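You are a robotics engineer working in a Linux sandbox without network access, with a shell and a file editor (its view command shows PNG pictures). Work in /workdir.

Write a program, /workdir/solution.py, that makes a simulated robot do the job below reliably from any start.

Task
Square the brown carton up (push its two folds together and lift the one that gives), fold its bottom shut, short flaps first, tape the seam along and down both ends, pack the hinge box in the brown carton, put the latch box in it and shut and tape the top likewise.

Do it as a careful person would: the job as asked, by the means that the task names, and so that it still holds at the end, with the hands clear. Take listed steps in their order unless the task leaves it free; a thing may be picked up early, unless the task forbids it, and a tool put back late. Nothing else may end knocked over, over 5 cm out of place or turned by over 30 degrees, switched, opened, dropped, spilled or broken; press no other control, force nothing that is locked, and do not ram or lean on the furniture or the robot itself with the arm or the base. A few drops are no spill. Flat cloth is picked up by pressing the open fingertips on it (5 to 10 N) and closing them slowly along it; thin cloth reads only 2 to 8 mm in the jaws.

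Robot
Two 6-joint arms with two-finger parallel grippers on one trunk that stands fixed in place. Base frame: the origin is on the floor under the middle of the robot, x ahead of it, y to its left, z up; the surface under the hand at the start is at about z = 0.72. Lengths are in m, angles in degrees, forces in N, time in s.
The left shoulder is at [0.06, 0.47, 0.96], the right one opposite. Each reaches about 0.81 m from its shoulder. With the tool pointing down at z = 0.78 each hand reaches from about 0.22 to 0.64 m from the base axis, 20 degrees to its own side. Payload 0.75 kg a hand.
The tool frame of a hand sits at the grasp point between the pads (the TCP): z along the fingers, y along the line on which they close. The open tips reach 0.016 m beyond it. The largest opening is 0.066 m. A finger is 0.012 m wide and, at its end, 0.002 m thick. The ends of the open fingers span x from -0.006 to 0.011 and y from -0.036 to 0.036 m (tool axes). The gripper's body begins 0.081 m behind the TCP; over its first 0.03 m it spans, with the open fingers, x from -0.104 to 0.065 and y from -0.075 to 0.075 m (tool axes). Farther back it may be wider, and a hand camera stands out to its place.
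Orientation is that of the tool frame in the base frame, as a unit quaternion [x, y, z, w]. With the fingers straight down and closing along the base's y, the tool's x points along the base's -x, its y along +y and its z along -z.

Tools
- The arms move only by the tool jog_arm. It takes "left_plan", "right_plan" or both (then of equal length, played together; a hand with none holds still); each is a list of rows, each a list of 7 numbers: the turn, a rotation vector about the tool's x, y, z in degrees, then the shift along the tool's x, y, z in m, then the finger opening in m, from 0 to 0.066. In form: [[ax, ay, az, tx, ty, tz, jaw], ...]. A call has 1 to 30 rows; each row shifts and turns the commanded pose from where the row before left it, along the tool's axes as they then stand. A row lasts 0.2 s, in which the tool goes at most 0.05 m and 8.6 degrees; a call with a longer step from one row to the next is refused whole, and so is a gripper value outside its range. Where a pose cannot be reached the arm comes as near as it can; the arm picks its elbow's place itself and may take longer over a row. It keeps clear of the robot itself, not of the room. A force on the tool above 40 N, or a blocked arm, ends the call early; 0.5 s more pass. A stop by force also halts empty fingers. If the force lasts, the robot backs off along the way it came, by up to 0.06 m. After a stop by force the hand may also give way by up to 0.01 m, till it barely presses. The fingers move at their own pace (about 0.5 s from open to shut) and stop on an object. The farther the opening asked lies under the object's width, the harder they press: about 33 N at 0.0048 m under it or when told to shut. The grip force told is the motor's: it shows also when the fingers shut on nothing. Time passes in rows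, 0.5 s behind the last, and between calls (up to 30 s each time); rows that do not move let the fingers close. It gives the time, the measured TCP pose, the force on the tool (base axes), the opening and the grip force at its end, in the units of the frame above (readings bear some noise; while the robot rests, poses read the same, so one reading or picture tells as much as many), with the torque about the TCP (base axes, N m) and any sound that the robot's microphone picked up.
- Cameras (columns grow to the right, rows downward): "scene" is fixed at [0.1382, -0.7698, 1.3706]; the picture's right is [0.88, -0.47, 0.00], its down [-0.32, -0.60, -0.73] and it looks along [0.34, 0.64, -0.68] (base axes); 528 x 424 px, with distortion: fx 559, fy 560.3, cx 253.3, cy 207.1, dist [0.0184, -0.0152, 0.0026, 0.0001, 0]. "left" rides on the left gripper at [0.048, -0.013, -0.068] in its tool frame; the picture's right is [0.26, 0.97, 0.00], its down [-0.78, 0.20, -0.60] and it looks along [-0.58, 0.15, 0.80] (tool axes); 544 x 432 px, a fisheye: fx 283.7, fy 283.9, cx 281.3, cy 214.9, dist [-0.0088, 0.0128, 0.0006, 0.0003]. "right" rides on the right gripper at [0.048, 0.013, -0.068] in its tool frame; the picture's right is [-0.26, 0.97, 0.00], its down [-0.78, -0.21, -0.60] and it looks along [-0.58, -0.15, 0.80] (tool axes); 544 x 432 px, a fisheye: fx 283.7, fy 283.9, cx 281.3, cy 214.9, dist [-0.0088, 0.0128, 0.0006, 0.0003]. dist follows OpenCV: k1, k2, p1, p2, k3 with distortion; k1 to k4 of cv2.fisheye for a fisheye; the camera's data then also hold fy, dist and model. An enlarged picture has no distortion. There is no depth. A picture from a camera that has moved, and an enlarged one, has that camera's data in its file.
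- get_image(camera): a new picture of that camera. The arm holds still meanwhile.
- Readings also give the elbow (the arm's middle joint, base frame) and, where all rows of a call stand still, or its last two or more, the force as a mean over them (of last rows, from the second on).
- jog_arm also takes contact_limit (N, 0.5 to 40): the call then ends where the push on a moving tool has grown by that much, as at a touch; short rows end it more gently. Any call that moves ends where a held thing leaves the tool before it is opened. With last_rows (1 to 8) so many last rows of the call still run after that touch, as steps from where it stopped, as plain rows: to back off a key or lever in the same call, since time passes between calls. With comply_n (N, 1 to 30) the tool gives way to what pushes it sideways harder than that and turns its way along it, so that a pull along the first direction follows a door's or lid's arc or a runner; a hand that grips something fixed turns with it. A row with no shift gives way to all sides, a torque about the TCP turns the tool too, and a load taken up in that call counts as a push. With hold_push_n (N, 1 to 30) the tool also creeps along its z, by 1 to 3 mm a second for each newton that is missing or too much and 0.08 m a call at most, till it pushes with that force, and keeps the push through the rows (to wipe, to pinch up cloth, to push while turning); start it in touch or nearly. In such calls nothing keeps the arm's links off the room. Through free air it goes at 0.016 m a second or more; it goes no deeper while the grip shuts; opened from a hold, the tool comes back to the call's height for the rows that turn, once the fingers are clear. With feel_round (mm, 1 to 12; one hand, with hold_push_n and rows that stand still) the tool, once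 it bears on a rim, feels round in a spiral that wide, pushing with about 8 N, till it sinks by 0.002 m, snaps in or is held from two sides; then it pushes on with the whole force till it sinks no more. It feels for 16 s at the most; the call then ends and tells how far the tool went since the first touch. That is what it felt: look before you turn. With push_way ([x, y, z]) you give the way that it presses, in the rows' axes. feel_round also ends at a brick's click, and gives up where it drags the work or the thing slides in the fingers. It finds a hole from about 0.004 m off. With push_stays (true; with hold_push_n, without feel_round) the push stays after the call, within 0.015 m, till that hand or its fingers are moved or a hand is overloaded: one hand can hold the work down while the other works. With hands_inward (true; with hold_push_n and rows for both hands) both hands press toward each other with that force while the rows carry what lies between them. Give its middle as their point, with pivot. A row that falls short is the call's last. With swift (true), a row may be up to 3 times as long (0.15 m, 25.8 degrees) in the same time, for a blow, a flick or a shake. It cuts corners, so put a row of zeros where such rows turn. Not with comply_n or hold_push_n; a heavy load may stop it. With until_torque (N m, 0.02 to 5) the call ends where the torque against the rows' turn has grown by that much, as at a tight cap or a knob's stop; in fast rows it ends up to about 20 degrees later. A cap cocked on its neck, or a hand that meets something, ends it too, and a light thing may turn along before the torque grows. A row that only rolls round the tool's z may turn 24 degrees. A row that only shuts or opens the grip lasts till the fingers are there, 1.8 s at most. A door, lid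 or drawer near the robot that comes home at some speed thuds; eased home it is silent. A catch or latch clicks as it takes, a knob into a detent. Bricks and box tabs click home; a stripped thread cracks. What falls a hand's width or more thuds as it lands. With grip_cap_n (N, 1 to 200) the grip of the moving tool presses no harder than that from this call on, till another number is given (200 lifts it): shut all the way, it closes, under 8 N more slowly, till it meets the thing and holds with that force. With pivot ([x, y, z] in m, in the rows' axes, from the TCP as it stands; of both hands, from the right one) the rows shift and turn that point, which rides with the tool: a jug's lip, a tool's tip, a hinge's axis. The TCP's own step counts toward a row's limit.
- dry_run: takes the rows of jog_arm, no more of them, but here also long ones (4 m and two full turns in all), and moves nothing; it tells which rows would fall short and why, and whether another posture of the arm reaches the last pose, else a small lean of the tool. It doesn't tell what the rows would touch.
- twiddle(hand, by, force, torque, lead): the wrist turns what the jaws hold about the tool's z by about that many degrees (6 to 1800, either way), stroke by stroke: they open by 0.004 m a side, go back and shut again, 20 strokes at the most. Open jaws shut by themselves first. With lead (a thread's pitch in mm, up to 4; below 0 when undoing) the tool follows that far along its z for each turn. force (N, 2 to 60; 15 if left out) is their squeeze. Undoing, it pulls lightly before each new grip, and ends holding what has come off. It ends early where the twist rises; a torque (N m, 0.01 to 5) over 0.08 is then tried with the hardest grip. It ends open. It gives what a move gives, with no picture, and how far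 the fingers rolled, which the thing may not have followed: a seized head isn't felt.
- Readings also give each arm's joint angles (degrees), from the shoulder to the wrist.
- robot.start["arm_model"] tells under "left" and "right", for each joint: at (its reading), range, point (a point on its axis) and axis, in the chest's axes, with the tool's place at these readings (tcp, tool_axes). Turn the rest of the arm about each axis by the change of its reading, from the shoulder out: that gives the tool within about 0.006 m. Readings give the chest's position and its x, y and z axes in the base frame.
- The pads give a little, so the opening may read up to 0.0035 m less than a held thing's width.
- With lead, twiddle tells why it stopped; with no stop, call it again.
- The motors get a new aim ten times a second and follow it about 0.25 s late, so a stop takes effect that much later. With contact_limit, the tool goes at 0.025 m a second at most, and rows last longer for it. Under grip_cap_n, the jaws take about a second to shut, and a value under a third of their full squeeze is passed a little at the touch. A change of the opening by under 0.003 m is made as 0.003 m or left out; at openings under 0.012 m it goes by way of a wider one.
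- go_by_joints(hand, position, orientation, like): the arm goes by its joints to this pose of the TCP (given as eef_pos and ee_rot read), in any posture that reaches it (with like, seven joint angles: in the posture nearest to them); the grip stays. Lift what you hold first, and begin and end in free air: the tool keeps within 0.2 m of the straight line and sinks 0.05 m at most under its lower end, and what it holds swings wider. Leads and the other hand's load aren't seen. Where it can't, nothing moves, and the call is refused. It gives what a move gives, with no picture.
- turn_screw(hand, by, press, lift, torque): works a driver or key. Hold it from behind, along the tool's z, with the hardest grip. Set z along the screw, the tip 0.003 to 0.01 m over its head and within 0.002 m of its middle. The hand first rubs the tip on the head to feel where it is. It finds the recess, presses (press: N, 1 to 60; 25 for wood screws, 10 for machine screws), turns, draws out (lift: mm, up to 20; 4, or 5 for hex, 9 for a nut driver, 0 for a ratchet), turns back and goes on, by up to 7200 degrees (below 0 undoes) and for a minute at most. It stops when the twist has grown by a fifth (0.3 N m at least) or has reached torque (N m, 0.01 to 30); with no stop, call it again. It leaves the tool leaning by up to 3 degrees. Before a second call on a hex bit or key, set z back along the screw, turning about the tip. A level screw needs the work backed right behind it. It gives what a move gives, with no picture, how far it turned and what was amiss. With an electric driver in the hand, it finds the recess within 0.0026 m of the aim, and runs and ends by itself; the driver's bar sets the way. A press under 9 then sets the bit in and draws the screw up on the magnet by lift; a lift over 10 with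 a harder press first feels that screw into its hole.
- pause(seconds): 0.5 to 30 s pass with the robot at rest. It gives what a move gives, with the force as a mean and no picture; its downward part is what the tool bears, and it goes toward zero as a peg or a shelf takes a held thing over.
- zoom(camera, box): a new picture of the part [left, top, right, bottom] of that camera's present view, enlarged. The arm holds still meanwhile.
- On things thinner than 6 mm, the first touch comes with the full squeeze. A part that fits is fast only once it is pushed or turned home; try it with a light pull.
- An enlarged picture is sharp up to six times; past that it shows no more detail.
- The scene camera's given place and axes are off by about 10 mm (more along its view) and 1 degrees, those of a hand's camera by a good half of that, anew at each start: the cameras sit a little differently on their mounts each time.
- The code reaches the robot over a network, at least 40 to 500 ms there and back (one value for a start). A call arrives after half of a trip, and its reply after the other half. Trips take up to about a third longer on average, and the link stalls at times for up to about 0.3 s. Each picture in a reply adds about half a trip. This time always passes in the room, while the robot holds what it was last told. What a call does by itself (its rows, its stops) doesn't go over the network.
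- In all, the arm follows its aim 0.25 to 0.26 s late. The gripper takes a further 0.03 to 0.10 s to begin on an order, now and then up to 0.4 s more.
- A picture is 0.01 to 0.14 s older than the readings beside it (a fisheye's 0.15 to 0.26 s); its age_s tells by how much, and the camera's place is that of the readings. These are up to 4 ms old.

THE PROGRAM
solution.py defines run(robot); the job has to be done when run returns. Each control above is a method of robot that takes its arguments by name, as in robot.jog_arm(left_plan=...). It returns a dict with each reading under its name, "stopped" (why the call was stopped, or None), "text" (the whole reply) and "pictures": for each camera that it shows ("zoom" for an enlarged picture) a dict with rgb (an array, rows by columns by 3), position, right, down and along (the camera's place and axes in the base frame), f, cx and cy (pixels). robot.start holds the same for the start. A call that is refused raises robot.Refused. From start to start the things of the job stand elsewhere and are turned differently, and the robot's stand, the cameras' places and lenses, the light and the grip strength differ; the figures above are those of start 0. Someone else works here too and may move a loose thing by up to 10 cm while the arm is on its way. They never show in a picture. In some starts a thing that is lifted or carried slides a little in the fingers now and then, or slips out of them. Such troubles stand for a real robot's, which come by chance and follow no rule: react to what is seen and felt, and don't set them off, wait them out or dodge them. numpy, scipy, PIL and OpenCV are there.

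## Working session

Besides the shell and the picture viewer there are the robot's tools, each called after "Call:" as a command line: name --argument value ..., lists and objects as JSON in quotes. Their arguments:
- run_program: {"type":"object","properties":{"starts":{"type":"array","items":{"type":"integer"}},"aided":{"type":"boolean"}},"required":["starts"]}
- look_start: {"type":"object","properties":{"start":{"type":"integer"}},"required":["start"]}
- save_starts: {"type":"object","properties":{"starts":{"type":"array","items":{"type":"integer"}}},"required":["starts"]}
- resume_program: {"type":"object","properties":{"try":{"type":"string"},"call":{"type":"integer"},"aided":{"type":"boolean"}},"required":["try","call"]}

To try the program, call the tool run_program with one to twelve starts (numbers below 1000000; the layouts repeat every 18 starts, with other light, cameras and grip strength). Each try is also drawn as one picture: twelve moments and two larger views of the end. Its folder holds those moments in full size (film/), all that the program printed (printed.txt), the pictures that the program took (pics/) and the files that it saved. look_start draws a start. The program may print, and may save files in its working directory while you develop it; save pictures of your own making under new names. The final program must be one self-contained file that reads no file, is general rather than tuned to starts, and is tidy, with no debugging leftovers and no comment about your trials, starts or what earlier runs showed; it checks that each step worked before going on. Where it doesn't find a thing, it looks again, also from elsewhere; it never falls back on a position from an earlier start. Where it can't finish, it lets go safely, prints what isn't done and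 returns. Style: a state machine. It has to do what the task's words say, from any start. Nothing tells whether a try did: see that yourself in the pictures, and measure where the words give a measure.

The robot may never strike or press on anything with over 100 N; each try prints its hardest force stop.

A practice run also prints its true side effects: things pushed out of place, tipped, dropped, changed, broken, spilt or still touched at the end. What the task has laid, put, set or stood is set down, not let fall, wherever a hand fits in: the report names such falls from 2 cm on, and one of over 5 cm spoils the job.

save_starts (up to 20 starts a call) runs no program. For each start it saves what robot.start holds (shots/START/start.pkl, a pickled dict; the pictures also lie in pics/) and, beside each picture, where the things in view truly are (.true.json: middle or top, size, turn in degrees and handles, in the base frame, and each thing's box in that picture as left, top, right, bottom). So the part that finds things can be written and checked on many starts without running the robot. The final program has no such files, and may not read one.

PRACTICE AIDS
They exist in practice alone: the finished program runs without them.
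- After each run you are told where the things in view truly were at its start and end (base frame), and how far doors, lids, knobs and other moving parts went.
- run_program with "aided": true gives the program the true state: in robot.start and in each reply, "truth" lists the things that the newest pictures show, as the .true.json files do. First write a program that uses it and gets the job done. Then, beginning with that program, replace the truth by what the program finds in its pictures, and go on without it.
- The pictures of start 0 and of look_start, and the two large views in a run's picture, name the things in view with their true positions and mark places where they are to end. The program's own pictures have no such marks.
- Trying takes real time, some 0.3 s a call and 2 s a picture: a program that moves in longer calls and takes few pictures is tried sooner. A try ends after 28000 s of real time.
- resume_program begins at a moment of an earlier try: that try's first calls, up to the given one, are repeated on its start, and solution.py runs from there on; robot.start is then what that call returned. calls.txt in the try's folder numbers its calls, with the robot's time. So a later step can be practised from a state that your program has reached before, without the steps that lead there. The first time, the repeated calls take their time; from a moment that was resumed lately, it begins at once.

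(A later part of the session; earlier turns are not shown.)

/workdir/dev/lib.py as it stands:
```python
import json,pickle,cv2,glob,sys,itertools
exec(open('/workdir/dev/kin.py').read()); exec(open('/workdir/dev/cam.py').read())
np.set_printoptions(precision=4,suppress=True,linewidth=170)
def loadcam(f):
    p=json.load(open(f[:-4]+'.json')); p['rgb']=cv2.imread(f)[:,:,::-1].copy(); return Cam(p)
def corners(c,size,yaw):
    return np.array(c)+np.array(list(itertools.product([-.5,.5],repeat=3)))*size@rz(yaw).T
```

```bash
cd /workdir/fin; sed -n 125,215p m5_fit.py; cat m6_views.py
```

```text
def patches(view, colour, z, count=3):
    """Where the largest patches of a colour would lie at that height, if that is on the table."""
    _, _, sizes, middles = cv2.connectedComponentsWithStats((layer(view, colour) > 0.5).astype(np.uint8))
    points = [view.on_level(middles[1 + i], z) for i in np.argsort(-sizes[1:, 4]) if sizes[1 + i, 4] > 40]
    return [point[:2] for point in points if 0.1 < point[0] < 0.72 and abs(point[1]) < 0.85][:count]


def settled(thing, view, place, radius):
    """The thing fitted near a place; the share of its outline that is in view, and the share of that on an edge."""
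    thing = replace(thing, place=tuple(refine(thing.shape, place, [0.02, 0.02, 10], [view], thing.colour, (8, 5, 3))))
    on_edge, in_view = agreement(view, thing.shape(), thing.colour, radius)
    return thing, in_view / len(outline(thing.shape(), view.pose[:3, 3]).block), on_edge / max(in_view, 1)


def narrowed(thing, view, place):
    return search(thing.shape, place, [view], thing.colour, 0.01, 10, 0.004)[1]


def locate(thing, view):
    """The thing as it lies anywhere on the table; None unless the view shows most of it."""
    if thing == GUN:
        seeds = [(*point, 0) for point in patches(view, 'red', TABLE + 0.04, 2)]
        reach, turn = 0.1, 180
    else:
        seeds = [(x, y, 0) for x in np.arange(0.22, 0.7, 0.14) for y in np.arange(-0.3, 0.5, 0.14)]
        reach, turn = 0.07, 90
    best, found = 0.65, None
    for stance, doubt in ((replace(thing, tipped=False), 0), (replace(thing, tipped=True), 0.1)):
        rough = [search(stance.shape, seed, [view], thing.colour, reach, turn, 0.009) for seed in seeds]
        for score, place in sorted(rough, key=lambda one: -one[0])[:3]:
            if score > 0.2 and best < 0.85:
                fitted, in_view, on_edge = settled(stance, view, narrowed(stance, view, place), 3)
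                if in_view > 0.85 and on_edge - doubt > best:
                    best, found = on_edge - doubt, fitted
        if best >= 0.85:
            break
    return found


def locate_again(thing, view, reach):
    """The thing seen from close by; it must still lie within that reach of its place."""
    _, place = search(thing.shape, thing.place, [view], thing.colour, reach, 12, 0.009)
    fits = [settled(thing, view, start, 5) for start in (thing.place, narrowed(thing, view, place))]
    fitted, in_view, on_edge = max(fits, key=lambda fit: fit[2] * math.sqrt(fit[1]))
    if in_view < 0.4 or on_edge < 0.6 or not near(fitted.place, thing.place, reach + 0.003, 15):
        raise StepFailed(f'the {thing.name} is not where it was')
    return fitted


def locate_held(thing, view, grip):
    """The hand's pose in the frame of the thing that it holds, which may have slid or turned between the pads."""
    def shape(values):
        return thing.parts(view.tool @ pose([values[0], 0, values[1]], ry(values[2])) @ inverse(grip))

    slides = np.array([(x, 0, z) for x in np.linspace(-0.018, 0.018, 13) for z in np.linspace(-0.009, 0.018, 10)])
    turns = np.arange(-21, 22, 3)
    shifts = slides @ view.tool[:3, :3].T
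    scores = np.array([contrast(view, shape([0, 0, turn]), thing.colour, 0.003, shifts) for turn in turns])
    scores -= 0.002 * np.abs(turns)[:, None] + 3 * np.linalg.norm(slides, axis=1)
    turn, slide = np.unravel_index(scores.argmax(), scores.shape)
    values = refine(shape, [*slides[slide, ::2], turns[turn]], [0.01, 0.01, 5], [view], thing.colour, (16, 10, 6))
    on_edge, in_view = agreement(view, shape(values), thing.colour, 7)
    if on_edge <= 0.5 * in_view:
        raise StepFailed(f'the {thing.name} does not sit in the jaws as it should')
    return grip @ inverse(pose([values[0], 0, values[1]], ry(values[2])))


def shows_inside(view, mouth, box):
    """Whether a box's colour shows within the mouth of the carton."""
    grid = itertools.product(np.arange(-0.104, 0.105, 0.002), np.arange(-0.07, 0.071, 0.002), [-0.02])
    points = apply(mouth, list(grid))
    return lookup(layer(view, f'pure {box.colour}'), view.pixels(points[view.shows(points)])).sum() * 0.002 ** 2 > 4e-5


def locate_flat(view, expected):
    """The place of the flat carton, whose heading is roughly known; None if the view does not show it."""
    score, place = rough_flat(view)
    if score < 0.35:
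        return None
    place[2] = expected[2] + wrap(place[2] - expected[2], 180)
    return refine(flat_faces, place, [0.02, 0.02, 10], [view], 'bright', (8, 5, 3))


def check_flat(view, place):
    on_edge, in_view = np.max([agreement(view, flat_faces(place), colour, 9) for colour in CARD_COLOURS], 0)
    if on_edge <= 0.5 * in_view:
        raise StepFailed('the flat carton is not where it was')


def sharpness(view, edges, blocks):
# ---------------------------------------------------------------- where the hands go to look

REST = np.array([13.0, -8, 111, 0, 77, 13])
# Joint angles that differ widely and all show the middle of the table, so that each joint's offset shows by itself.
WIDE_TOUR = {'left': [(25, 45, 50, 40, 105, -30), (30, -25, 150, 95, 45, -25), (15, 35, 85, 75, 90, 90),
                      (75, 10, 95, -15, 30, 145), (75, 15, 120, -100, 35, -5)],
             'right': [(80, 40, 70, -40, 110, -15), (80, 35, 55, -20, 105, 95), (15, 20, 80, 20, 70, 150),
                       (15, -30, 145, 65, 40, 50), (0, 25, 85, 35, 100, -15)]}
CLOSE_TOUR = {'left': [(45, 40, 60, 0, 85, -40), (0, 15, 110, 65, 95, -65), (40, 40, 45, -5, 100, -140),
                       (70, 10, 125, -85, 30, -10), (80, 40, 65, -30, 60, 70), (45, -20, 140, 100, 20, 85),
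                       (-5, 25, 100, 70, 85, 50)],
              'right': [(10, -15, 145, 70, 65, -90), (-5, -40, 135, 40, 60, -95), (35, 40, 50, -5, 105, -125),
                        (70, 0, 140, -105, 40, -90), (75, 10, 115, -35, 50, 55), (60, 45, 45, 10, 90, 120),
                        (20, 40, 80, 65, 95, 70)]}
HAND_CORNERS = np.array([(x, y, z) for xs, ys, z in (((-0.006, 0.011), (-0.036, 0.036), 0.016),
                                                     ((-0.03, 0.02), (-0.075, 0.075), -0.081),
                                                     ((-0.104, 0.065), (-0.03, 0.03), -0.075),
                                                     ((-0.104, 0.035), (-0.03, 0.03), -0.13),
                                                     ((-0.04, 0.04), (-0.04, 0.04), -0.22)) for x in xs for y in ys])
STAND_FRONT, STAND_TOP = 0.168, 0.83  # the plate that carries the arms


def easy_joints(hand, target, longest=0.57):
    """Joint angles for a pose that is well within the arm's range and clear of its stand, or None."""
    if not 0.05 < np.linalg.norm(stretch(hand, target)) <= longest:
        return None
    q, corners = joints(hand, target), apply(target, HAND_CORNERS)
    in_range = (np.minimum(q - LIMITS[:, 0], LIMITS[:, 1] - q) > [12, 5, 12, 12, 12, 12]).all() and q[4] > 18
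    clear = ((corners[:, 0] > STAND_FRONT + 0.012) | (corners[:, 2] > STAND_TOP + 0.025)).all()
    return q if in_range and clear else None


def easy_path(hand, path):
    """Whether the arm passes through all these poses in one posture."""
    angles = [easy_joints(hand, target, 0.58) for target in path]
    return all(q is not None for q in angles) and (np.abs(np.diff(angles, axis=0)) < 120).all()


def viewpoint(hand, mount, target, way, distance):
    """Joint angles at which the camera sees the target about that way, in the part of the picture above the fingers."""
    outward = unit((np.asarray(target) - shoulder(hand)) * [1, 1, 0])
    for slant in (0, 0.2, -0.2, 0.4, -0.4, 0.7):
        sight = unit(unit(way) + slant * outward)
        camera = pose(target - sight * distance, pointing(sight, [0.6, 0.8, 0.01]))
        tools = [camera @ pose(axes=rz(roll) @ rx(-19)) @ inverse(mount) for roll in range(0, 360, 10)]
        choices = [q for q in (easy_joints(hand, tool) for tool in tools) if q is not None]
        if choices:
            return min(choices, key=lambda q: np.linalg.norm(q - REST))
    raise StepFailed(f'the {hand} camera cannot be brought to a viewpoint')
```

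```bash
cd /workdir/fin; cat m8_skills.py
```

```text
# ---------------------------------------------------------------- what the hands do

FLAT_PLACE, FOLD_PLACE, TAPE_PLACE = (0.41, -0.03, 90), (0.345, 0.03, 90), (0.355, -0.13, 132)
GUN_PLACE, RIGHTING_PLACE = (0.43, -0.55, 8), (0.44, -0.53, -38)
BOX_PLACES = [(0.3, 0.33, 0), (0.3, 0.33, 180)] + [(0.54, 0.3, heading) for heading in range(0, 360, 45)]
BOTH_SHUT = {hand: SHUT for hand in SIDE}
BOTH_OPEN = {hand: OPEN for hand in SIDE}
HAND_AT = {side: hand for hand, side in SIDE.items()}
NO_PUSH = {hand: NO_FORCE for hand in SIDE}
STICKING_PUSH = 5.5  # what the roller needs to make the tape hold on a wall


def each(make):
    """Something for each hand, made from its side."""
    return {hand: make(side) for hand, side in SIDE.items()}


def steps(start, end, longest):
    return np.linspace(start, end, 1 + max(1, math.ceil(abs(end - start) / longest)))


def parked(box):
    return any(near(box.place, place, 0.02, 25) for place in BOX_PLACES)


def draw_clear(arms, hand):
    """Draws a hand back along its fingers and then up above the carton, as far as the arm reaches."""
    path = [backed(arms[hand].aim, 0.02)]
    while path[-1][2, 3] < 0.96 and np.linalg.norm(stretch(hand, raised(path[-1], 0.02))) < 0.59:
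        path.append(raised(path[-1], 0.02))
    arms.move({hand: path}, step=0.02)


def drag(arms, paths, forces):
    """From above, presses the fingertips on a thing with these forces and draws it over the table."""
    def over(index, *heights):
        return {hand: [raised(path[index], height) for height in heights] for hand, path in paths.items()}

    arms.move(over(0, 0.012), step=0.02, free=True)
    arms.move(over(0, 0.004, 0, 0), step=0.005, push={hand: -forces[hand] * UP for hand in paths})
    arms.move({hand: path[1:] for hand, path in paths.items()}, step=0.012, turn=4)
    arms.move(over(-1, 0, 0.005), push={hand: NO_FORCE for hand in paths})
    arms.move(over(-1, HOVER))


def drag_flat(arms, place, paths):
    arms.swing({hand: [raised(path[0], HOVER)] for hand, path in paths.items()}, jaw=dict.fromkeys(paths, OPEN), hold=2)
    check_flat(arms.picture('right'), place)
    drag(arms, paths, {'left': 3, 'right': 6})


def nudge_box(arms, hand, path):
    arms.swing({hand: [raised(path[0], HOVER)]}, jaw={hand: SHUT}, hold=2)
    drag(arms, {hand: path}, {hand: 5})


class Squaring:
    """The hands at the two folds of the lying carton. The right fold gives: its short wall rises round a crease.

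    The right jaws stand a little open, so that the lower finger on the table sets the upper tip at the fold's height.
    """

    AXES = {'left': pointing([-0.85, 0, -1], [1, 0, -0.85]), 'right': pointing([0.8, 0, -1], [1, 0, 0.8])}
    SPAN = 0.371  # from fold to fold

    def __init__(self, arms, carton, gap):
        self.arms, self.place, self.gaps = arms, carton.sheared(0).place, {'left': SHUT, 'right': gap}
        self.frame = on_table(self.place)
        self.crease = np.array([SHORT - LONG, 0, 0.002])

    def spot(self, hand):
        return np.add(TIP, [0, self.gaps[hand] / 2, 0])

    def tip(self, hand):
        return apply(inverse(self.frame) @ self.arms[hand].pose, self.spot(hand))

    def through(self, hand, *points):
        return {hand: [self.frame @ at(point, self.AXES[hand], self.spot(hand)) for point in points]}

    def beside(self, distance, z, hands=SIDE):
        points = {hand: [SIDE[hand] * distance, 0, z + 0.63 * self.gaps[hand]] for hand in hands}
        return {hand: self.through(hand, point)[hand] for hand, point in points.items()}

    def arc(self, radius, *angles, centre=None):
        centre = self.crease if centre is None else centre
        return self.through('right', *[centre + radius * np.array([-cos(angle), 0, sin(angle)]) for angle in angles])

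    def squeeze(self, force, slope=0):
        along = force * np.array([cos(slope), 0, -sin(slope)])
        return {'left': self.frame[:3, :3] @ (along * [-1, 0, 0]), 'right': self.frame[:3, :3] @ along}

    def pry(self):
        """Pushes the folds of the flat carton together and lifts the right one till the walls part."""
        arms = self.arms
        arms.swing(self.beside(0.21, 0.16), jaw=self.gaps, hold=2)
        check_flat(arms.picture('right'), self.place)
        arms.move(self.beside(0.195, 0.015), step=0.02, free=True, hold=1)
        arms.settle(*SIDE)
        arms.move(self.beside(0.194, -0.001), step=0.005, hold=1)
        if max(self.tip(hand)[2] - 0.63 * gap for hand, gap in self.gaps.items()) > 0.005:
            raise StepFailed('a fingertip has landed on the flat carton')
        far = self.tip('right') + [self.SPAN, 0, 0]
        self.crease = np.array([far[0] - 2 * LONG, 0, 0.002])
        arms.move(self.beside(far[0] - 0.003, -0.001, ['left']), step=0.003)
        arms.move(push={'left': self.squeeze(3)['left']}, hold=1)
        arms.move(self.arc(self.SPAN, 0.3, centre=far), step=0.001, push=self.squeeze(4))
        arms.move(self.arc(self.SPAN, 1, 2.5, centre=far), step=0.004, push=self.squeeze(6, 2))
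        arms.move(self.arc(self.SPAN, *[2.5] * 5, centre=far), push=self.squeeze(14, 2), hold=1)
        arms.move(self.arc(0.15, 14, 25), step=0.004, push=self.squeeze(12, 20), hold=1)
        if np.linalg.norm(self.tip('right') - self.crease) < 0.144:
            arms.move(self.arc(0.155, 14, 5), step=0.008, push=NO_PUSH)
            arms.move(self.beside(0.21, 0.004), step=0.008)
            raise StepFailed('a fingertip has slipped off its fold')
        return 25

    def join(self, shear):
        """Takes the folds of a carton that stands partly open between the fingertips."""
        outside = self.arc(0.17, shear)
        self.arms.swing({**self.beside(0.21, 0.16), 'right': [raised(outside['right'][0], 0.08)]}, jaw=self.gaps)
        self.arms.move({**self.beside(0.196, 0.002), **outside}, step=0.015, free=True)
        self.arms.move({**self.beside(0.186, 0), **self.arc(0.147, shear)}, step=0.004)
        return shear

    def bend(self, shear):
        """Bends the carton over so far that it springs back to square."""
        arms = self.arms
        arms.move(self.arc(0.147, shear + 5, shear + 10), step=0.008, push=NO_PUSH)
        arms.move(self.arc(0.147, *steps(shear + 10, 85, 10)[1:]), step=0.008)
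        arms.move(self.through('left', [0.21, 0, 0.01], [0.21, 0, 0.16]), step=0.02)
        arms.move(self.arc(0.148, 95, 105, 115, 125, 131, 137), step=0.008)
        arms.pause(3)
        arms.move(self.arc(0.152, 120, 105, 90), step=0.008)
        arms.move({'right': [raised(self.arc(0.19, 80)['right'][0], up) for up in (0, 0.06)]}, step=0.015)


def clamp(arms, hold, way, jaw, force):
    """Carries the carton between both hands, which press on its end walls.

    hold(side, stage, gap) is a hand's pose at a stage from 0 to 1; way is a list of stages and of lifts.
    """
    def through(*points):
        return each(lambda side: [raised(hold(side, stage, gap), lift) for stage, gap, lift in points])

    def inward(stage):
        return each(lambda side: force * unit(hold(side, stage, 0)[:3, 3] - hold(side, stage, 0.01)[:3, 3]))

    arms.swing(through((0, 0.035, 0.15)), jaw=jaw)
    arms.move(through((0, 0.022, 0)), free=True)
    arms.move(through((0, 0.002, 0)), step=0.008, free=True)
    arms.move(through(*[(0, 0, 0)] * 3), push=inward(0))
    arms.move(through((way[0][0], 0, way[0][1])), step=0.004)
    arms.move(through(*[(stage, 0, lift) for stage, lift in way[1:]]), step=0.013, turn=4.5, push=inward(1))
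    arms.move(through((1, 0, 0)), step=0.004)
    arms.move(through((1, 0, 0), (1, 0, 0), (1, 0.025, 0)), step=0.01, push=NO_PUSH)
    arms.move(through((1, 0.035, 0.15)))


def shove(arms, mouth, place):
    end = raised(on_table(place), mouth[2, 3] - TABLE)
    clamp(arms, lambda side, stage, gap: blend(mouth, end, stage) @ shoving(side, gap),
          [(stage, 0.006) for stage in np.linspace(0, 1, 7)], BOTH_SHUT, 13)


def turn_over(arms, start, end, tilts, axis, ends):
    def hold(side, stage, gap):
        tilt = tilts[0] + (tilts[1] - tilts[0]) * stage
        return blend(on_table(start), on_table(end), stage) @ turning(side, tilt, axis, ends, gap)

    way = [(stage, 0.016 if 0 < stage < 1 else 0.012) for stage in steps(0, 1, 10 / abs(tilts[1] - tilts[0]))]
    clamp(arms, hold, way, {'left': SHUT, 'right': OPEN}, 12)


def sweep_flaps(arms, mouth, touch, start, end, force, step):
    """Both hands follow a pair of flaps from one angle to another, pushing harder and harder up to that force."""
    arms.move(each(lambda side: [mouth @ touch(side, angle)[0] for angle in steps(start, end, 15)[1:]]), step=step,
              push=each(lambda side: force * mouth[:3, :3] @ touch(side, end)[1]))


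def withdraw(arms, mouth, outward, up):
    arms.move(each(lambda side: [shifted(arms[HAND_AT[side]].aim, mouth[:3, :3] @ [side * outward, 0, up])]))


def spread_longs(arms, mouth, angle):
    """Bends the long flaps outward, so that the hands fit in between them."""
    arms.swing(each(lambda side: [raised(mouth @ spreading_long(side, 20)[0], 0.07)]), jaw=BOTH_SHUT)
    arms.move(each(lambda side: [mouth @ spreading_long(side, 20)[0]]), free=True)
    sweep_flaps(arms, mouth, spreading_long, 20, -angle, 6, 0.01)
    arms.pause(4)
    sweep_flaps(arms, mouth, spreading_long, -angle, -0.3 * angle, 0, 0.02)
    withdraw(arms, mouth, 0.03, 0.08)


def fold_shorts(arms, mouth):
    """Folds the short flaps in and well past level, so that they spring back to level."""
    arms.swing(each(lambda side: [raised(mouth @ folding_short(side, 0, 0.03)[0], 0.08)]), jaw=BOTH_SHUT)
    arms.move(each(lambda side: [mouth @ folding_short(side, 0, 0.02)[0]]), free=True)
    sweep_flaps(arms, mouth, folding_short, 0, 90, 6, 0.01)
    sweep_flaps(arms, mouth, folding_short, 90, 145, 13, 0.008)
    arms.pause(5)
    sweep_flaps(arms, mouth, folding_short, 145, 75, 0, 0.012)
    withdraw(arms, mouth, 0.04, 0.1)


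def fold_longs(arms, mouth, angles):
    start = dict(zip((-1, 1), angles))
    outside = each(lambda side: mouth @ folding_long(side, start[side], 0.016, FLAP + 0.006)[0])
    above = each(lambda side: [shifted(outside[HAND_AT[side]], mouth[:3, :3] @ [side * 0.05, 0, 0.045])])
    arms.swing(above, jaw=BOTH_SHUT)
    arms.move({hand: [target] for hand, target in outside.items()}, step=0.015, free=True)
    angle = min(angles)
    for end, force in ((25, 5), (60, 8), (91, 11)):
        if end > angle:
            sweep_flaps(arms, mouth, folding_long, angle, end, force, 0.008)
            angle = end
    arms.pause(5)
    sweep_flaps(arms, mouth, folding_long, angle, 35, 0, 0.01)
    withdraw(arms, mouth, 0.06, 0.08)


@dataclass
class Load:
    """A thing in the jaws, the way by which the hand came to it, and the weight that the hand bears."""
    thing: Thing
    grip: np.ndarray
    way: list
    weight: float = 0


def take(arms, thing, grip):
    """Takes hold of a thing, looking twice on the way whether it still lies there. Returns the load."""
    hand = thing.hand
    arms.swing({hand: way_to(thing, grip)[:1]}, jaw={hand: thing.opening}, hold=2)
    thing = locate_again(thing, arms.picture(hand), 0.02)
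    arms.move({hand: way_to(thing, grip)[1:2]}, step=0.02, free=True)
    arms.settle(hand)
    thing = locate_again(thing, arms.picture(hand), 0.008)
    way = way_to(thing, grip)
    arms.move({hand: way[2:]}, step=0.012)
    arms.move(jaw={hand: SHUT}, hold=4)
    if abs(arms[hand].gap - thing.width) > 0.005:
        let_go(arms, hand, thing.opening, way[-2::-1])
        raise StepFailed(f'the jaws have missed the {thing.name}')
    arms[hand].load = Load(thing, grip, way)
    return arms[hand].load


def let_go(arms, hand, opening, way):
    arms[hand].load = None
    arms.move(jaw={hand: opening}, hold=3)
    arms.move({hand: way}, step=0.025)


def lower(arms, hand, put, heights, lag):
    """Lowers the load through these heights over a pose till the hand lags behind, for the load may have slid.

    Says whether the way down to the first height was free.
    """
    def behind():
        return arms[hand].pose[2, 3] - arms[hand].aim[2, 3]

    arms.move({hand: [raised(put, heights[0])]}, step=0.012, hold=1)
    in_air = behind()
    if in_air > 0.016:
        return False
    for height in heights[1:]:
        arms.move({hand: [raised(put, height)]}, hold=1)
        if behind() - in_air > lag:
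            break
    return True


def put_back(arms, hand, sinking=0.03):
    """Sets the load down where it was taken from. On the way across it may sink by that much."""
    load = arms[hand].load
    taken = load.way[-1]
    arms.swing({hand: [raised(taken, max(0.15, arms[hand].aim[2, 3] - taken[2, 3] - sinking))]}, step=0.025)
    lower(arms, hand, taken, steps(0.035, 0, 0.005), 0.006)
    load.weight = 0
    arms.move({hand: [arms[hand].goal]}, hold=1)
    let_go(arms, hand, load.thing.opening, load.way[-2::-1])


def lower_box(arms, put, beyond=0.0):
    if not lower(arms, 'left', put, steps(0.016, -0.004 - beyond, 0.004), 0.003):
        raise StepFailed('the box has met something on its way down')


def park_box(arms, box, grip, put):
    taken = take(arms, box, grip).way[-1]
    arms.move({'left': [raised(taken, 0.05)]}, step=0.015)
    arms.swing({'left': [raised(blend(taken, put, share), 0.05) for share in (0.33, 0.67, 1)]}, step=0.025)
    lower_box(arms, put)
    let_go(arms, 'left', OPEN, [backed(put, HOVER)])


def pack_box(arms, box, floor, filled):
    """Sets a box down across the middle of the carton's floor, on top of what fills it to that height."""
    grip, bed, put = carrying(box, [floor @ pose([0, -0.005, filled], rz(-90))], tilts=(14,), along=0.014)
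    above = raised(put, TABLE + 0.19 - bed[2, 3])
    taken = take(arms, box, grip).way[-1]
    arms.move({'left': [raised(taken, 0.19)]}, step=0.025)
    arms.swing({'left': [above]}, step=0.025, hold=2)
    arms.settle('left')
    lower_box(arms, put, filled)
    let_go(arms, 'left', box.width + 0.014, [raised(above, 0.02)])


def slide_gun(arms, end):
    load = arms['right'].load
    way = way_to(end, load.grip)
    arms.move({'right': [raised(load.way[-1], 0.002), raised(way[-1], 0.002), way[-1]]}, step=0.008, turn=4)
    let_go(arms, 'right', GUN.opening, way[-2::-1])


def right_gun(arms):
    path = righting(arms['right'].load.thing)
    arms.move({'right': path}, step=0.012, turn=6, hold=1)
    let_go(arms, 'right', GUN.opening, [raised(path[-1], HOVER)])


def carry_gun(arms, frame):
    """Lifts the gun and brings it to a pose. The hand's camera tells how it has sunk or slid in the jaws on the way."""
    load = arms['right'].load
    before = locate_held(GUN, arms.picture('right'), load.grip)
    load.weight = GUN.weight
    arms.move({'right': [raised(load.way[-1], 0.02)]}, step=0.005)
    arms.move({'right': [raised(load.way[-1], 0.15)]}, step=0.015)
    arms.swing({'right': [frame @ load.grip]}, step=0.02, hold=2)
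    load.grip = load.grip @ inverse(before) @ locate_held(GUN, arms.picture('right'), load.grip)


def roller_push(arm, way):
    """How hard the gun's roller presses that way. The torque about the tool's z tells it with the least friction."""
    gun, axis, tcp = arm.pose @ inverse(arm.load.grip), arm.pose[:3, 2], arm.pose[:3, 3]
    of_weight = np.cross(apply(gun, GUN.middle) - tcp, -GUN.weight * UP)
    return axis @ (arm.torque - of_weight) / (axis @ np.cross(apply(gun, ROLLER) - tcp, -way))


def run_tape(arms, mouth):
    """Rolls the gun up the right end, along the seam and down the left end, while the left hand holds the flaps."""
    wall, top = END + ROLLER_RADIUS, 0.017
    carry_gun(arms, mouth @ rolling(-wall - 0.06, 0.03, -30))
    grip = arms['right'].load.grip

    def roll(force, *points, step=0.006):
        arms.move({'right': [mouth @ rolling(*point) @ grip for point in points]}, step=step, turn=4,
                  push={'right': mouth[:3, :3] @ force})

    def roll_end(side, start, end, rake):
        """The gun gives in the jaws, so the hand goes on against the wall till the tape is pressed hard enough."""
        for x in side * (wall - steps(0, 0.018, 0.003)):
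            roll((-7 * side, 0, 0), (x, start, rake))
            if roller_push(arms['right'], -side * mouth[:3, 0]) > STICKING_PUSH:
                break
        roll((-7.5 * side, 0, 0), (x, end, rake))

    arms.swing({'left': [mouth @ straddling(0.06, 0.14), mouth @ straddling(0.02, 0.075)]}, jaw={'left': OPEN})
    arms.move({'left': [mouth @ straddling(0.02, 0.007)]}, step=0.01, push={'left': -11 * UP})
    arms['right'].contact = apply(inverse(grip), ROLLER)
    roll(NO_FORCE, (-wall - 0.02, -0.035, -38), (-wall - 0.004, -0.035, -38))
    roll_end(-1, -0.035, -0.008, -38)
    roll(NO_FORCE, (-wall - 0.003, 0.006, -30), (-0.121, 0.021, -22), (-0.11, 0.024, -14), (-0.1, 0.021, -8))
    roll((0, 0, -6), (-0.098, top, -8))
    roll((1, 0, -6), (-0.055, top, 3))
    arms.move({'left': [mouth @ straddling(0.02, 0.015), mouth @ straddling(0.03, 0.05)]}, step=0.008,
              push={'left': NO_FORCE})
    arms.swing({'left': [mouth @ beside_seam(0.04)]}, jaw={'left': SHUT})
    arms.move({'left': [mouth @ beside_seam(0.007)]}, step=0.008, push={'left': -9 * UP})
    roll((1, 0, -6), (-0.01, top, 10), (0.03, top, 18), (0.07, top, 27), (0.102, top, 34))
    roll(NO_FORCE, (0.113, 0.019, 40), (0.125, 0.015, 46), (wall + 0.006, 0.002, 52), (wall + 0.006, -0.012, 52))
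    roll_end(1, -0.013, -0.035, 52)
    roll(NO_FORCE, (wall, -0.035, 52), (wall + 0.015, -0.035, 48))
    roll(NO_FORCE, (wall + 0.035, 0, 30), (wall + 0.035, 0.05, 10), (wall + 0.03, 0.11, 0), step=0.011)
    arms['right'].contact = TIP
    held = arms['left'].aim
    arms.move({'left': [held, held, shifted(held, [0.02, 0.05, 0.08])]}, push={'left': NO_FORCE})
```

```bash
cd /workdir/fin; cat m9_job.py
```

```text
# ---------------------------------------------------------------- the job

class State(Enum):
    """The steps of the job. Each looks first: it goes on if its aim is reached, else it acts and is entered again."""
    CALIBRATE = 'finding the flat carton'
    PARK_BOXES = 'making room'
    FETCH_FLAT = 'drawing the flat carton near'
    READY_GUN = 'laying the tape gun ready'
    RECALIBRATE = 'measuring the flat carton'
    SQUARE = 'squaring the carton up'
    STAND_UP = 'standing the carton up'
    SPREAD = 'opening the long flaps'
    PACK = 'packing the boxes'
    FOLD_SHORTS = 'folding the short flaps'
    FOLD_LONGS = 'folding the long flaps'
    TAPE = 'taping the seam'
    TURN_OVER = 'turning the carton over'
    RETURN_GUN = 'putting the tape gun back'
    FINISHED = 'finished'


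LOOKOUTS = {'left': list(itertools.product((0.42, 0.3, 0.54), (0.14, 0.02, 0.27, -0.09, 0.39))),
            'right': list(itertools.product((0.43, 0.31, 0.55), (-0.52, -0.38, -0.66)))}
FOLD_GAPS = (0.0125, 0.014, 0.0115)  # openings of the right jaws for squaring, taken in turn
MOST_VISITS = 12


class Job:
    def __init__(self, robot):
        self.arms = Arms(robot)
        self.calibration = Calibration({hand: self.arms[hand].mount for hand in SIDE})
        self.state, self.end = State.CALIBRATE, 'bottom'
        self.visits = Counter()
        self.carton, self.guesses, self.views = None, [], []
        self.spots, self.gun_home = {}, None
        self.packed, self.lifted = [], None

    # ------------------------------------------------------------ looking

    def rest(self, *hands):
        self.arms.swing({hand: [REST] for hand in hands or SIDE})

    def view(self, hand, target, way=(0.15, 0, -1), distance=0.36):
        q = viewpoint(hand, self.arms[hand].mount, target, way, distance)
        self.arms.swing({hand: [q]}, jaw={hand: OPEN}, hold=2)
        return self.arms.picture(hand)

    def find(self, thing):
        """Looks for a thing where it should be, then farther and farther off."""
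        first = self.spots.get(thing, LOOKOUTS[thing.hand][0])
        for spot in sorted({first, *LOOKOUTS[thing.hand]}, key=lambda spot: math.dist(spot, first)):
            found = locate(thing, self.view(thing.hand, (*spot, TABLE + 0.02)))
            if found:
                self.spots[thing] = found.place[:2]
                return found
        raise StepFailed(f'the {thing.name} is not to be seen')

    def note_flat(self, place):
        self.carton, self.guesses = Carton(tuple(place), ON_SIDE, FLAT), []

    def tour(self, poses):
        """Looks at the flat carton from all sides, and so learns the errors of the arms."""
        self.rest()
        views = []
        for hand in SIDE:
            for q in poses[hand]:
                self.arms.swing({hand: [np.array(q, float)]}, jaw={hand: OPEN}, hold=2)
                views.append(self.arms.picture(hand))
            self.rest(hand)
        self.note_flat(self.calibration.add(views))
        for hand in SIDE:
            self.arms[hand].set_errors(*self.calibration.errors(hand, self.calibration.values))

    def find_flat(self):
        for way in ((0.3, 0.5, -1), (0.5, 0.1, -1), (0, 0.7, -1)):
            place = locate_flat(self.view('right', (*self.carton.place[:2], TABLE), way, 0.4), self.carton.place)
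            if place is not None:
                self.note_flat(place)
                return self.carton.place
        raise StepFailed('the flat carton is not to be seen')

    def view_ends(self, carton, sideways):
        """Each hand looks at the carton from above its own end."""
        def lookout(side):
            hand, way = HAND_AT[side], rz(carton.place[2]) @ [-0.6 * side, sideways, -0.8]
            return [viewpoint(hand, self.arms[hand].mount, (*carton.place[:2], TABLE + carton.height), way, 0.38)]

        self.arms.swing(each(lookout), jaw=BOTH_OPEN, hold=2)
        self.views = [self.arms.picture(hand) for hand in SIDE]

    def look(self):
        """Finds out how the carton stands, unless that is known. Returns the frame of its mouth."""
        aims, slants = list(self.guesses), [-0.1, -0.1, 0.2, -0.35]
        while self.guesses:
            if not slants:
                raise StepFailed('the carton is not to be seen as it should stand')
            aim = aims.pop(0) if aims else self.guesses[0]
            self.view_ends(aim, slants.pop(0))
            found = locate_carton(self.views, self.guesses)
            if found and near(found.place, aim.place, 0.05, 25):
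                self.carton, self.guesses = found, []
            elif found:
                self.guesses.insert(0, found)
                aims.insert(0, found)
        return self.carton.mouth

    def expect(self, **changes):
        """Notes what the next action should make of the carton."""
        self.guesses = [replace(self.carton, **changes), self.carton]

    # ------------------------------------------------------------ bringing things to their places

    def bring_to(self, place, distance=0.025, angle=10):
        """Returns the frame of the carton's mouth, once the carton stands at that place."""
        for _ in range(3):
            mouth = self.look()
            if near(self.carton.place, place, distance, angle):
                return mouth
            self.expect(place=place)
            shove(self.arms, mouth, place)
        raise StepFailed('the carton does not come to its place')

    def park(self, box):
        """Sets a box down out of the carton's way. One that cannot be gripped is first drawn nearer."""
        others = [self.spots[other] for other in BOXES if other != box and other not in self.packed]
        free = [place for place in BOX_PLACES if all(math.dist(place[:2], other) > 0.125 for other in others)]
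        try:
            grip, bed, put = carrying(box, [on_table(place) for place in free])
        except StepFailed:
            self.rest()
            nudge_box(self.arms, *nudging(box))
            self.rest()
        else:
            park_box(self.arms, box, grip, put)
            self.spots[box] = tuple(bed[:2, 3])

    def take_gun(self, gun, grip):
        load = take(self.arms, gun, grip)
        self.gun_home = self.gun_home or load.thing.place

    def gun_at(self, place, distance, angle):
        """Returns the gun if it lies at that place with its roll up, and takes the next step towards that if not."""
        gun = self.find(GUN)
        if not gun.tipped and near(gun.place, place, distance, angle):
            return gun
        if gun.tipped and near(gun.place, RIGHTING_PLACE, 0.03, 8):
            self.take_gun(gun, BUTT_GRIP)
            right_gun(self.arms)
        else:
            grip, end = sliding(gun, RIGHTING_PLACE if gun.tipped else place)
            self.take_gun(gun, grip)
            slide_gun(self.arms, end)
            self.spots[GUN] = end.place[:2]
        return None

    # ------------------------------------------------------------ the states

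    def calibrate(self):
        self.tour(WIDE_TOUR)
        return State.PARK_BOXES

    def park_boxes(self):
        astray = [box for box in map(self.find, BOXES) if not parked(box)]
        if astray:
            self.park(max(astray, key=lambda box: box.place[1]))
            return State.PARK_BOXES
        self.rest('left')
        return State.FETCH_FLAT

    def fetch_flat(self):
        start = self.find_flat()
        if near(start, FLAT_PLACE, 0.015, 5):
            self.rest()
            return State.READY_GUN
        turn = np.clip(wrap(FLAT_PLACE[2] - start[2]), -40, 40)
        paths, end = dragging(start, (*FLAT_PLACE[:2], start[2] + turn))
        drag_flat(self.arms, start, paths)
        self.note_flat(end)
        self.rest('left')
        return State.FETCH_FLAT

    def ready_gun(self):
        return State.RECALIBRATE if self.gun_at(GUN_PLACE, 0.02, 8) else State.READY_GUN

    def recalibrate(self):
        if len(self.calibration.rounds) < 2:
            self.tour(CLOSE_TOUR)
        return State.SQUARE

    def square(self):
        self.look()
        carton = self.carton
        if carton.shear > 76:
            return State.STAND_UP
        if carton.shear < 8 and not near(carton.place, FLAT_PLACE, 0.025, 8):
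            return State.FETCH_FLAT
        self.guesses = [carton.sheared(shear) for shear in (SQUARE, FLAT, 65, 40, 18)]
        hands = Squaring(self.arms, carton, FOLD_GAPS[(self.visits[self.state, self.end] - 1) % len(FOLD_GAPS)])
        hands.bend(hands.pry() if carton.shear < 8 else hands.join(carton.shear))
        return State.SQUARE

    def stand_up(self):
        self.look()
        if self.carton.height == ON_FLAPS:
            return State.SPREAD
        start = self.carton.place
        self.expect(place=FOLD_PLACE, height=ON_FLAPS)
        turn_over(self.arms, start, FOLD_PLACE, (-90, 0), (-0.017, 0), (-ON_FLAPS, ON_FLAPS))
        return State.STAND_UP

    def spread(self):
        mouth = self.bring_to(FOLD_PLACE)
        bend, enough = (50, -15) if self.end == 'bottom' else (72, -32)
        if max(self.carton.longs) < enough:
            return State.FOLD_SHORTS if self.end == 'bottom' else State.PACK
        self.expect(longs=(24 - bend, 24 - bend))
        spread_longs(self.arms, mouth, bend)
        return State.SPREAD

    def pack(self):
        mouth = self.bring_to(FOLD_PLACE)
        if len(self.packed) == len(BOXES):
            return State.FOLD_SHORTS
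        self.rest('right')
        box = BOXES[len(self.packed)]
        if box == self.lifted and shows_inside(self.view('left', mouth[:3, 3], (0, -0.1, -1), 0.3), mouth, box):
            self.packed.append(box)
            return State.PACK
        box = self.find(box)
        if parked(box):
            self.lifted = box
            self.expect()
            floor = raised(on_table(self.carton.place), CARD)
            pack_box(self.arms, box, floor, sum(other.height for other in self.packed))
            self.packed.append(box)
        else:
            if math.dist(box.place[:2], self.carton.place[:2]) < 0.25:
                self.bring_to(TAPE_PLACE)
            self.park(self.find(box))
        return State.PACK

    def fold_shorts(self):
        mouth = self.bring_to(FOLD_PLACE)
        if min(self.carton.shorts) > 72:
            return State.FOLD_LONGS
        self.expect(shorts=(86, 86))
        fold_shorts(self.arms, mouth)
        return State.FOLD_SHORTS

    def fold_longs(self):
        mouth = self.bring_to(FOLD_PLACE)
        angles = self.carton.longs
        if min(angles) > 38:
            return State.TAPE
        self.expect(longs=(53, 53))
        fold_longs(self.arms, mouth, angles)
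        return State.FOLD_LONGS

    def tape(self):
        mouth = self.bring_to(TAPE_PLACE, 0.015, 5)
        if self.carton.shut and min(tape_tints(self.views, mouth)) > 0.15:
            return State.TURN_OVER if self.end == 'bottom' else State.RETURN_GUN
        if not self.carton.shut and min(self.carton.longs) < 30:
            return State.FOLD_LONGS
        self.rest('right')
        self.expect()
        gun = self.gun_at(GUN_PLACE, 0.03, 12)
        if gun:
            self.take_gun(gun, TAPING_GRIP)
            self.expect(shut=True)
            run_tape(self.arms, mouth)
            put_back(self.arms, 'right', 0.19)
        self.rest('right')
        return State.TAPE

    def turn_over(self):
        self.look()
        if self.carton.height == ON_BOTTOM:
            self.end = 'top'
            return State.SPREAD
        if self.carton.height == ON_FLAPS:
            self.bring_to(FOLD_PLACE)
        start, tilt = self.carton.place, 0 if self.carton.height == ON_FLAPS else -90
        self.guesses = [Carton(FOLD_PLACE, ON_BOTTOM), self.carton, Carton(FOLD_PLACE, ON_SIDE, shut=True)]
        turn_over(self.arms, start, FOLD_PLACE, (tilt, -180), (0, -0.0145), (-ON_FLAPS, ON_BOTTOM + CARD / 2))
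        return State.TURN_OVER

    def return_gun(self):
        self.rest()
        if self.gun_home and not self.gun_at(self.gun_home, 0.015, 8):
            return State.RETURN_GUN
        self.rest()
        return State.FINISHED

    # ------------------------------------------------------------ running

    def recover(self):
        """Ends any push, draws the hands clear and puts back what they hold."""
        arms = self.arms
        arms.pause(1)
        for arm in arms.arm.values():
            arm.contact, arm.load = TIP, None if arm.empty else arm.load
        arms.move(push=NO_PUSH)
        for hand in SIDE:
            draw_clear(arms, hand)
            if arms[hand].load:
                put_back(arms, hand)
        self.rest()
        if self.carton and not self.guesses:
            self.expect()

    def give_up(self):
        print(f'Not done: {self.state.value} (at work on the {self.end}) and the steps after it.')
        return State.FINISHED if self.state == State.RETURN_GUN else State.RETURN_GUN

    def attempt(self, action, what):
        """Says whether an action went through. Whatever goes wrong, the job must get the chance to let go safely."""
        try:
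            self.state = action() or self.state
        except Exception as failure:
            print(f'While {what}: {failure}.')
            return False
        return True

    def step(self):
        self.visits[self.state, self.end] += 1
        tired = self.visits[self.state, self.end] > MOST_VISITS
        if not self.attempt(self.give_up if tired else getattr(self, self.state.name.lower()), self.state.value):
            if not any(self.attempt(self.recover, 'drawing the hands clear') for _ in range(3)):
                self.give_up()
                self.state = State.FINISHED


def run(robot):
    job = Job(robot)
    while job.state != State.FINISHED:
        job.step()
```

```bash
cd /workdir/fin; cat lib.py | head -60; cat reg_loc.py; ls /workdir; ls /workdir/tries 2>/dev/null | tail -20; sed -n 66,125p m4_shape.py
```

```text
import pickle,sys,glob,json,time
for _m in sorted(glob.glob('/workdir/fin/m[0-9]_*.py')): exec(compile(open(_m).read(),_m,'exec'))
np.set_printoptions(precision=4,suppress=True,linewidth=170)
sys.path.insert(0,'/workdir'); from mont import mont
class Fake:
    class Refused(Exception): pass
    def __init__(s,n): s.start=pickle.load(open(f'/workdir/shots/{n}/start.pkl','rb'))
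def startview(n,h):
    a=Arms(Fake(n)); return View(h,a.robot.start['pictures'][h],a[h].reading,a[h].pose,a[h].mount,a[h].gap)
def load(run,tag=None):
    out=[]
    for f in sorted(glob.glob(f'/workdir/runs/{run}/view_*.pkl')):
        d,t,tr=pickle.load(open(f,'rb')); v=View.__new__(View); vars(v).update(d); v.tag=t; v.truth=tr; v.name=f[-7:-4]; v.layers={}
        if tag is None or t in tag: out.append(v)
    return out
def truths(vs):
    t={}
    for v in vs: t.update(v.truth)
    return t

def flat_true(t):
    c=t['brown carton']; return np.r_[apply(pose(c['centre'],rz(c['yaw'])),[0.075,0,0])[:2],c['yaw']+180]
def loadcal(run,tag=None):
    vs=load(run,tag); m,x,G=pickle.load(open(f'/workdir/runs/{run}/cal.pkl','rb')); c=Calibration(m); c.correct(vs,x); return vs,G
def mine(G,t):
    T=G@on_table([*t['centre'][:2],t['yaw']]); return np.array([T[0,3],T[1,3],np.degrees(np.arctan2(T[1,0],T[0,0]))])
def draw(v,blocks,col=(0,255,0),im=None,crop=None,s=3):
    if im is None: im=cv2.resize(v.rgb[:,:,::-1],None,fx=s,fy=s,interpolation=cv2.INTER_CUBIC)
    o=outline(blocks,v.pose[:3,3],0.004); P=o.points(blocks); U=(v.pixels(P)+0.5)*s-0.5
    for u in U[v.shows(P)]: cv2.circle(im,tuple(map(int,u.round())),1,col,-1)
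    if crop:
        c=np.clip((U.min(0)+U.max(0))/2,crop*s,np.array([544,432])*s-crop*s).astype(int); im=im[c[1]-crop*s:c[1]+crop*s,c[0]-crop*s:c[0]+crop*s]
    return im
def mk(d):
    d=dict(d); d.pop('seen',0); d.setdefault('shut',min(d['longs'])>88); return Carton(**d)
def looks(run):
    vs={int(v.name):v for v in load(run)}; out=[]
    for f in sorted(glob.glob(f'/workdir/runs/{run}/look_*.pkl')):
        n=int(f[-7:-4]); e,t=pickle.load(open(f,'rb'))
        if n in vs and n-1 in vs: out.append((n,[vs[n-1],vs[n]],mk(e),t and mk(t)))
    return out
def fmt(c): return 'x %.4f y %.4f h %.1f z %.3f sh %.1f S %.0f %.0f L %.0f %.0f'%(*c.place,c.height,c.shear,*c.shorts,*c.longs)
HINGE_BOX,LATCH_BOX=BOXES
from lib import *
import re
N={'hinge box':HINGE_BOX,'latch box':LATCH_BOX,'tape gun':GUN}; n=0
for run in sys.argv[1:]:
    L=open(f'/workdir/runs/{run}/log.txt').read().split('\n'); vs={int(v.name):v for v in load(run)}
    for l in L:
        m=re.match(r'(\d+)\s+locate (\w+ box) (None|\[\s*([-\d.]+)\s+([-\d.]+)\s+([-\d.]+))',l)
        if m:
            v=vs[int(m[1])]; f=locate(N[m[2]],v); v.layers.clear(); n+=1; t=v.truth.get(m[2])
            if (f is None)!=(m[3]=='None') or f and (f.tipped or math.dist(f.place[:2],(float(m[4]),float(m[5])))>0.002 or abs(wrap(f.place[2]-float(m[6]),180))>1.5): print(run,m[1],m[2],m[3],'->',f and (np.round(f.place,3),f.tipped),t and (t['centre'],t['yaw']))
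print(n)
__pycache__
dev
fin
fin_bak_0545
mont.py
pics
runs
shots
solution.py
start0
        if self.height == ON_SIDE:
            return lying(values[:4], FOLDED if self.shut else UPRIGHT)
        lower = UPRIGHT if self.height == ON_FLAPS else FOLDED
        return carton(raised(on_table(values), self.height), values[3], FOLDED if self.shut else values[4:], lower)


@dataclass(frozen=True)
class Thing:
    """A loose thing, and how it lies on the table. Things of the same name are equal."""
    name: str
    colour: str = field(compare=False)
    size: tuple = field(default=None, compare=False)
    place: tuple = field(default=None, compare=False)
    tipped: bool = field(default=False, compare=False)

    def frame(self, place=None):
        return raised(on_table(self.place if place is None else place), self.height / 2)

    def shape(self, place=None):
        return self.parts(self.frame(place))


class Box(Thing):
    """x runs along it. Tipped, it lies on a narrow side."""
    hand, opening, weight, middle = 'left', OPEN, 0, (0, 0, 0)

    @property
    def width(self):
        return self.size[2 if self.tipped else 1]

    @property
    def height(self):
        return self.size[1 if self.tipped else 2]

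    def parts(self, frame):
        return [(frame, np.array([self.size[0], self.width, self.height]) / 2)]


class Gun(Thing):
    """x runs from the handle to the roller. Tipped, it lies on its roll with the side plate up."""
    hand, opening, weight, middle = 'right', 0.06, 4.5, (0.02, 0, 0)
    width, height = 0.022, 0.058

    def parts(self, frame):
        """What shows red: the hub of the roll, or the part of it beside the plate, and the handle."""
        if self.tipped:
            return [(frame @ pose([0.0355, -0.033, 0.02]), (0.02, 0.009, 1e-4)),
                    (frame @ pose([-0.0975, 0.017, 0.003]), (0.054, 0.0105, 0.014))]
        hub = [(frame @ pose([0.0355, 0.009, 0.0255], rz(22.5 * i)), (0.036, 0.0072, 1e-4)) for i in range(8)]
        return hub + [(frame @ pose([-0.0885, -0.017, 0.001]), (0.063, 0.0105, 0.014))]


BOXES = Box('hinge box', 'blue', (0.09, 0.048, 0.028)), Box('latch box', 'yellow', (0.115, 0.045, 0.034))
GUN = Gun('tape gun', 'red')


def solids_of(blocks):
    result = np.empty((len(blocks), 6, 4))
    for planes, (frame, half) in zip(result, blocks):
        planes[:, :3] = np.vstack([frame[:3, :3].T, -frame[:3, :3].T])
```

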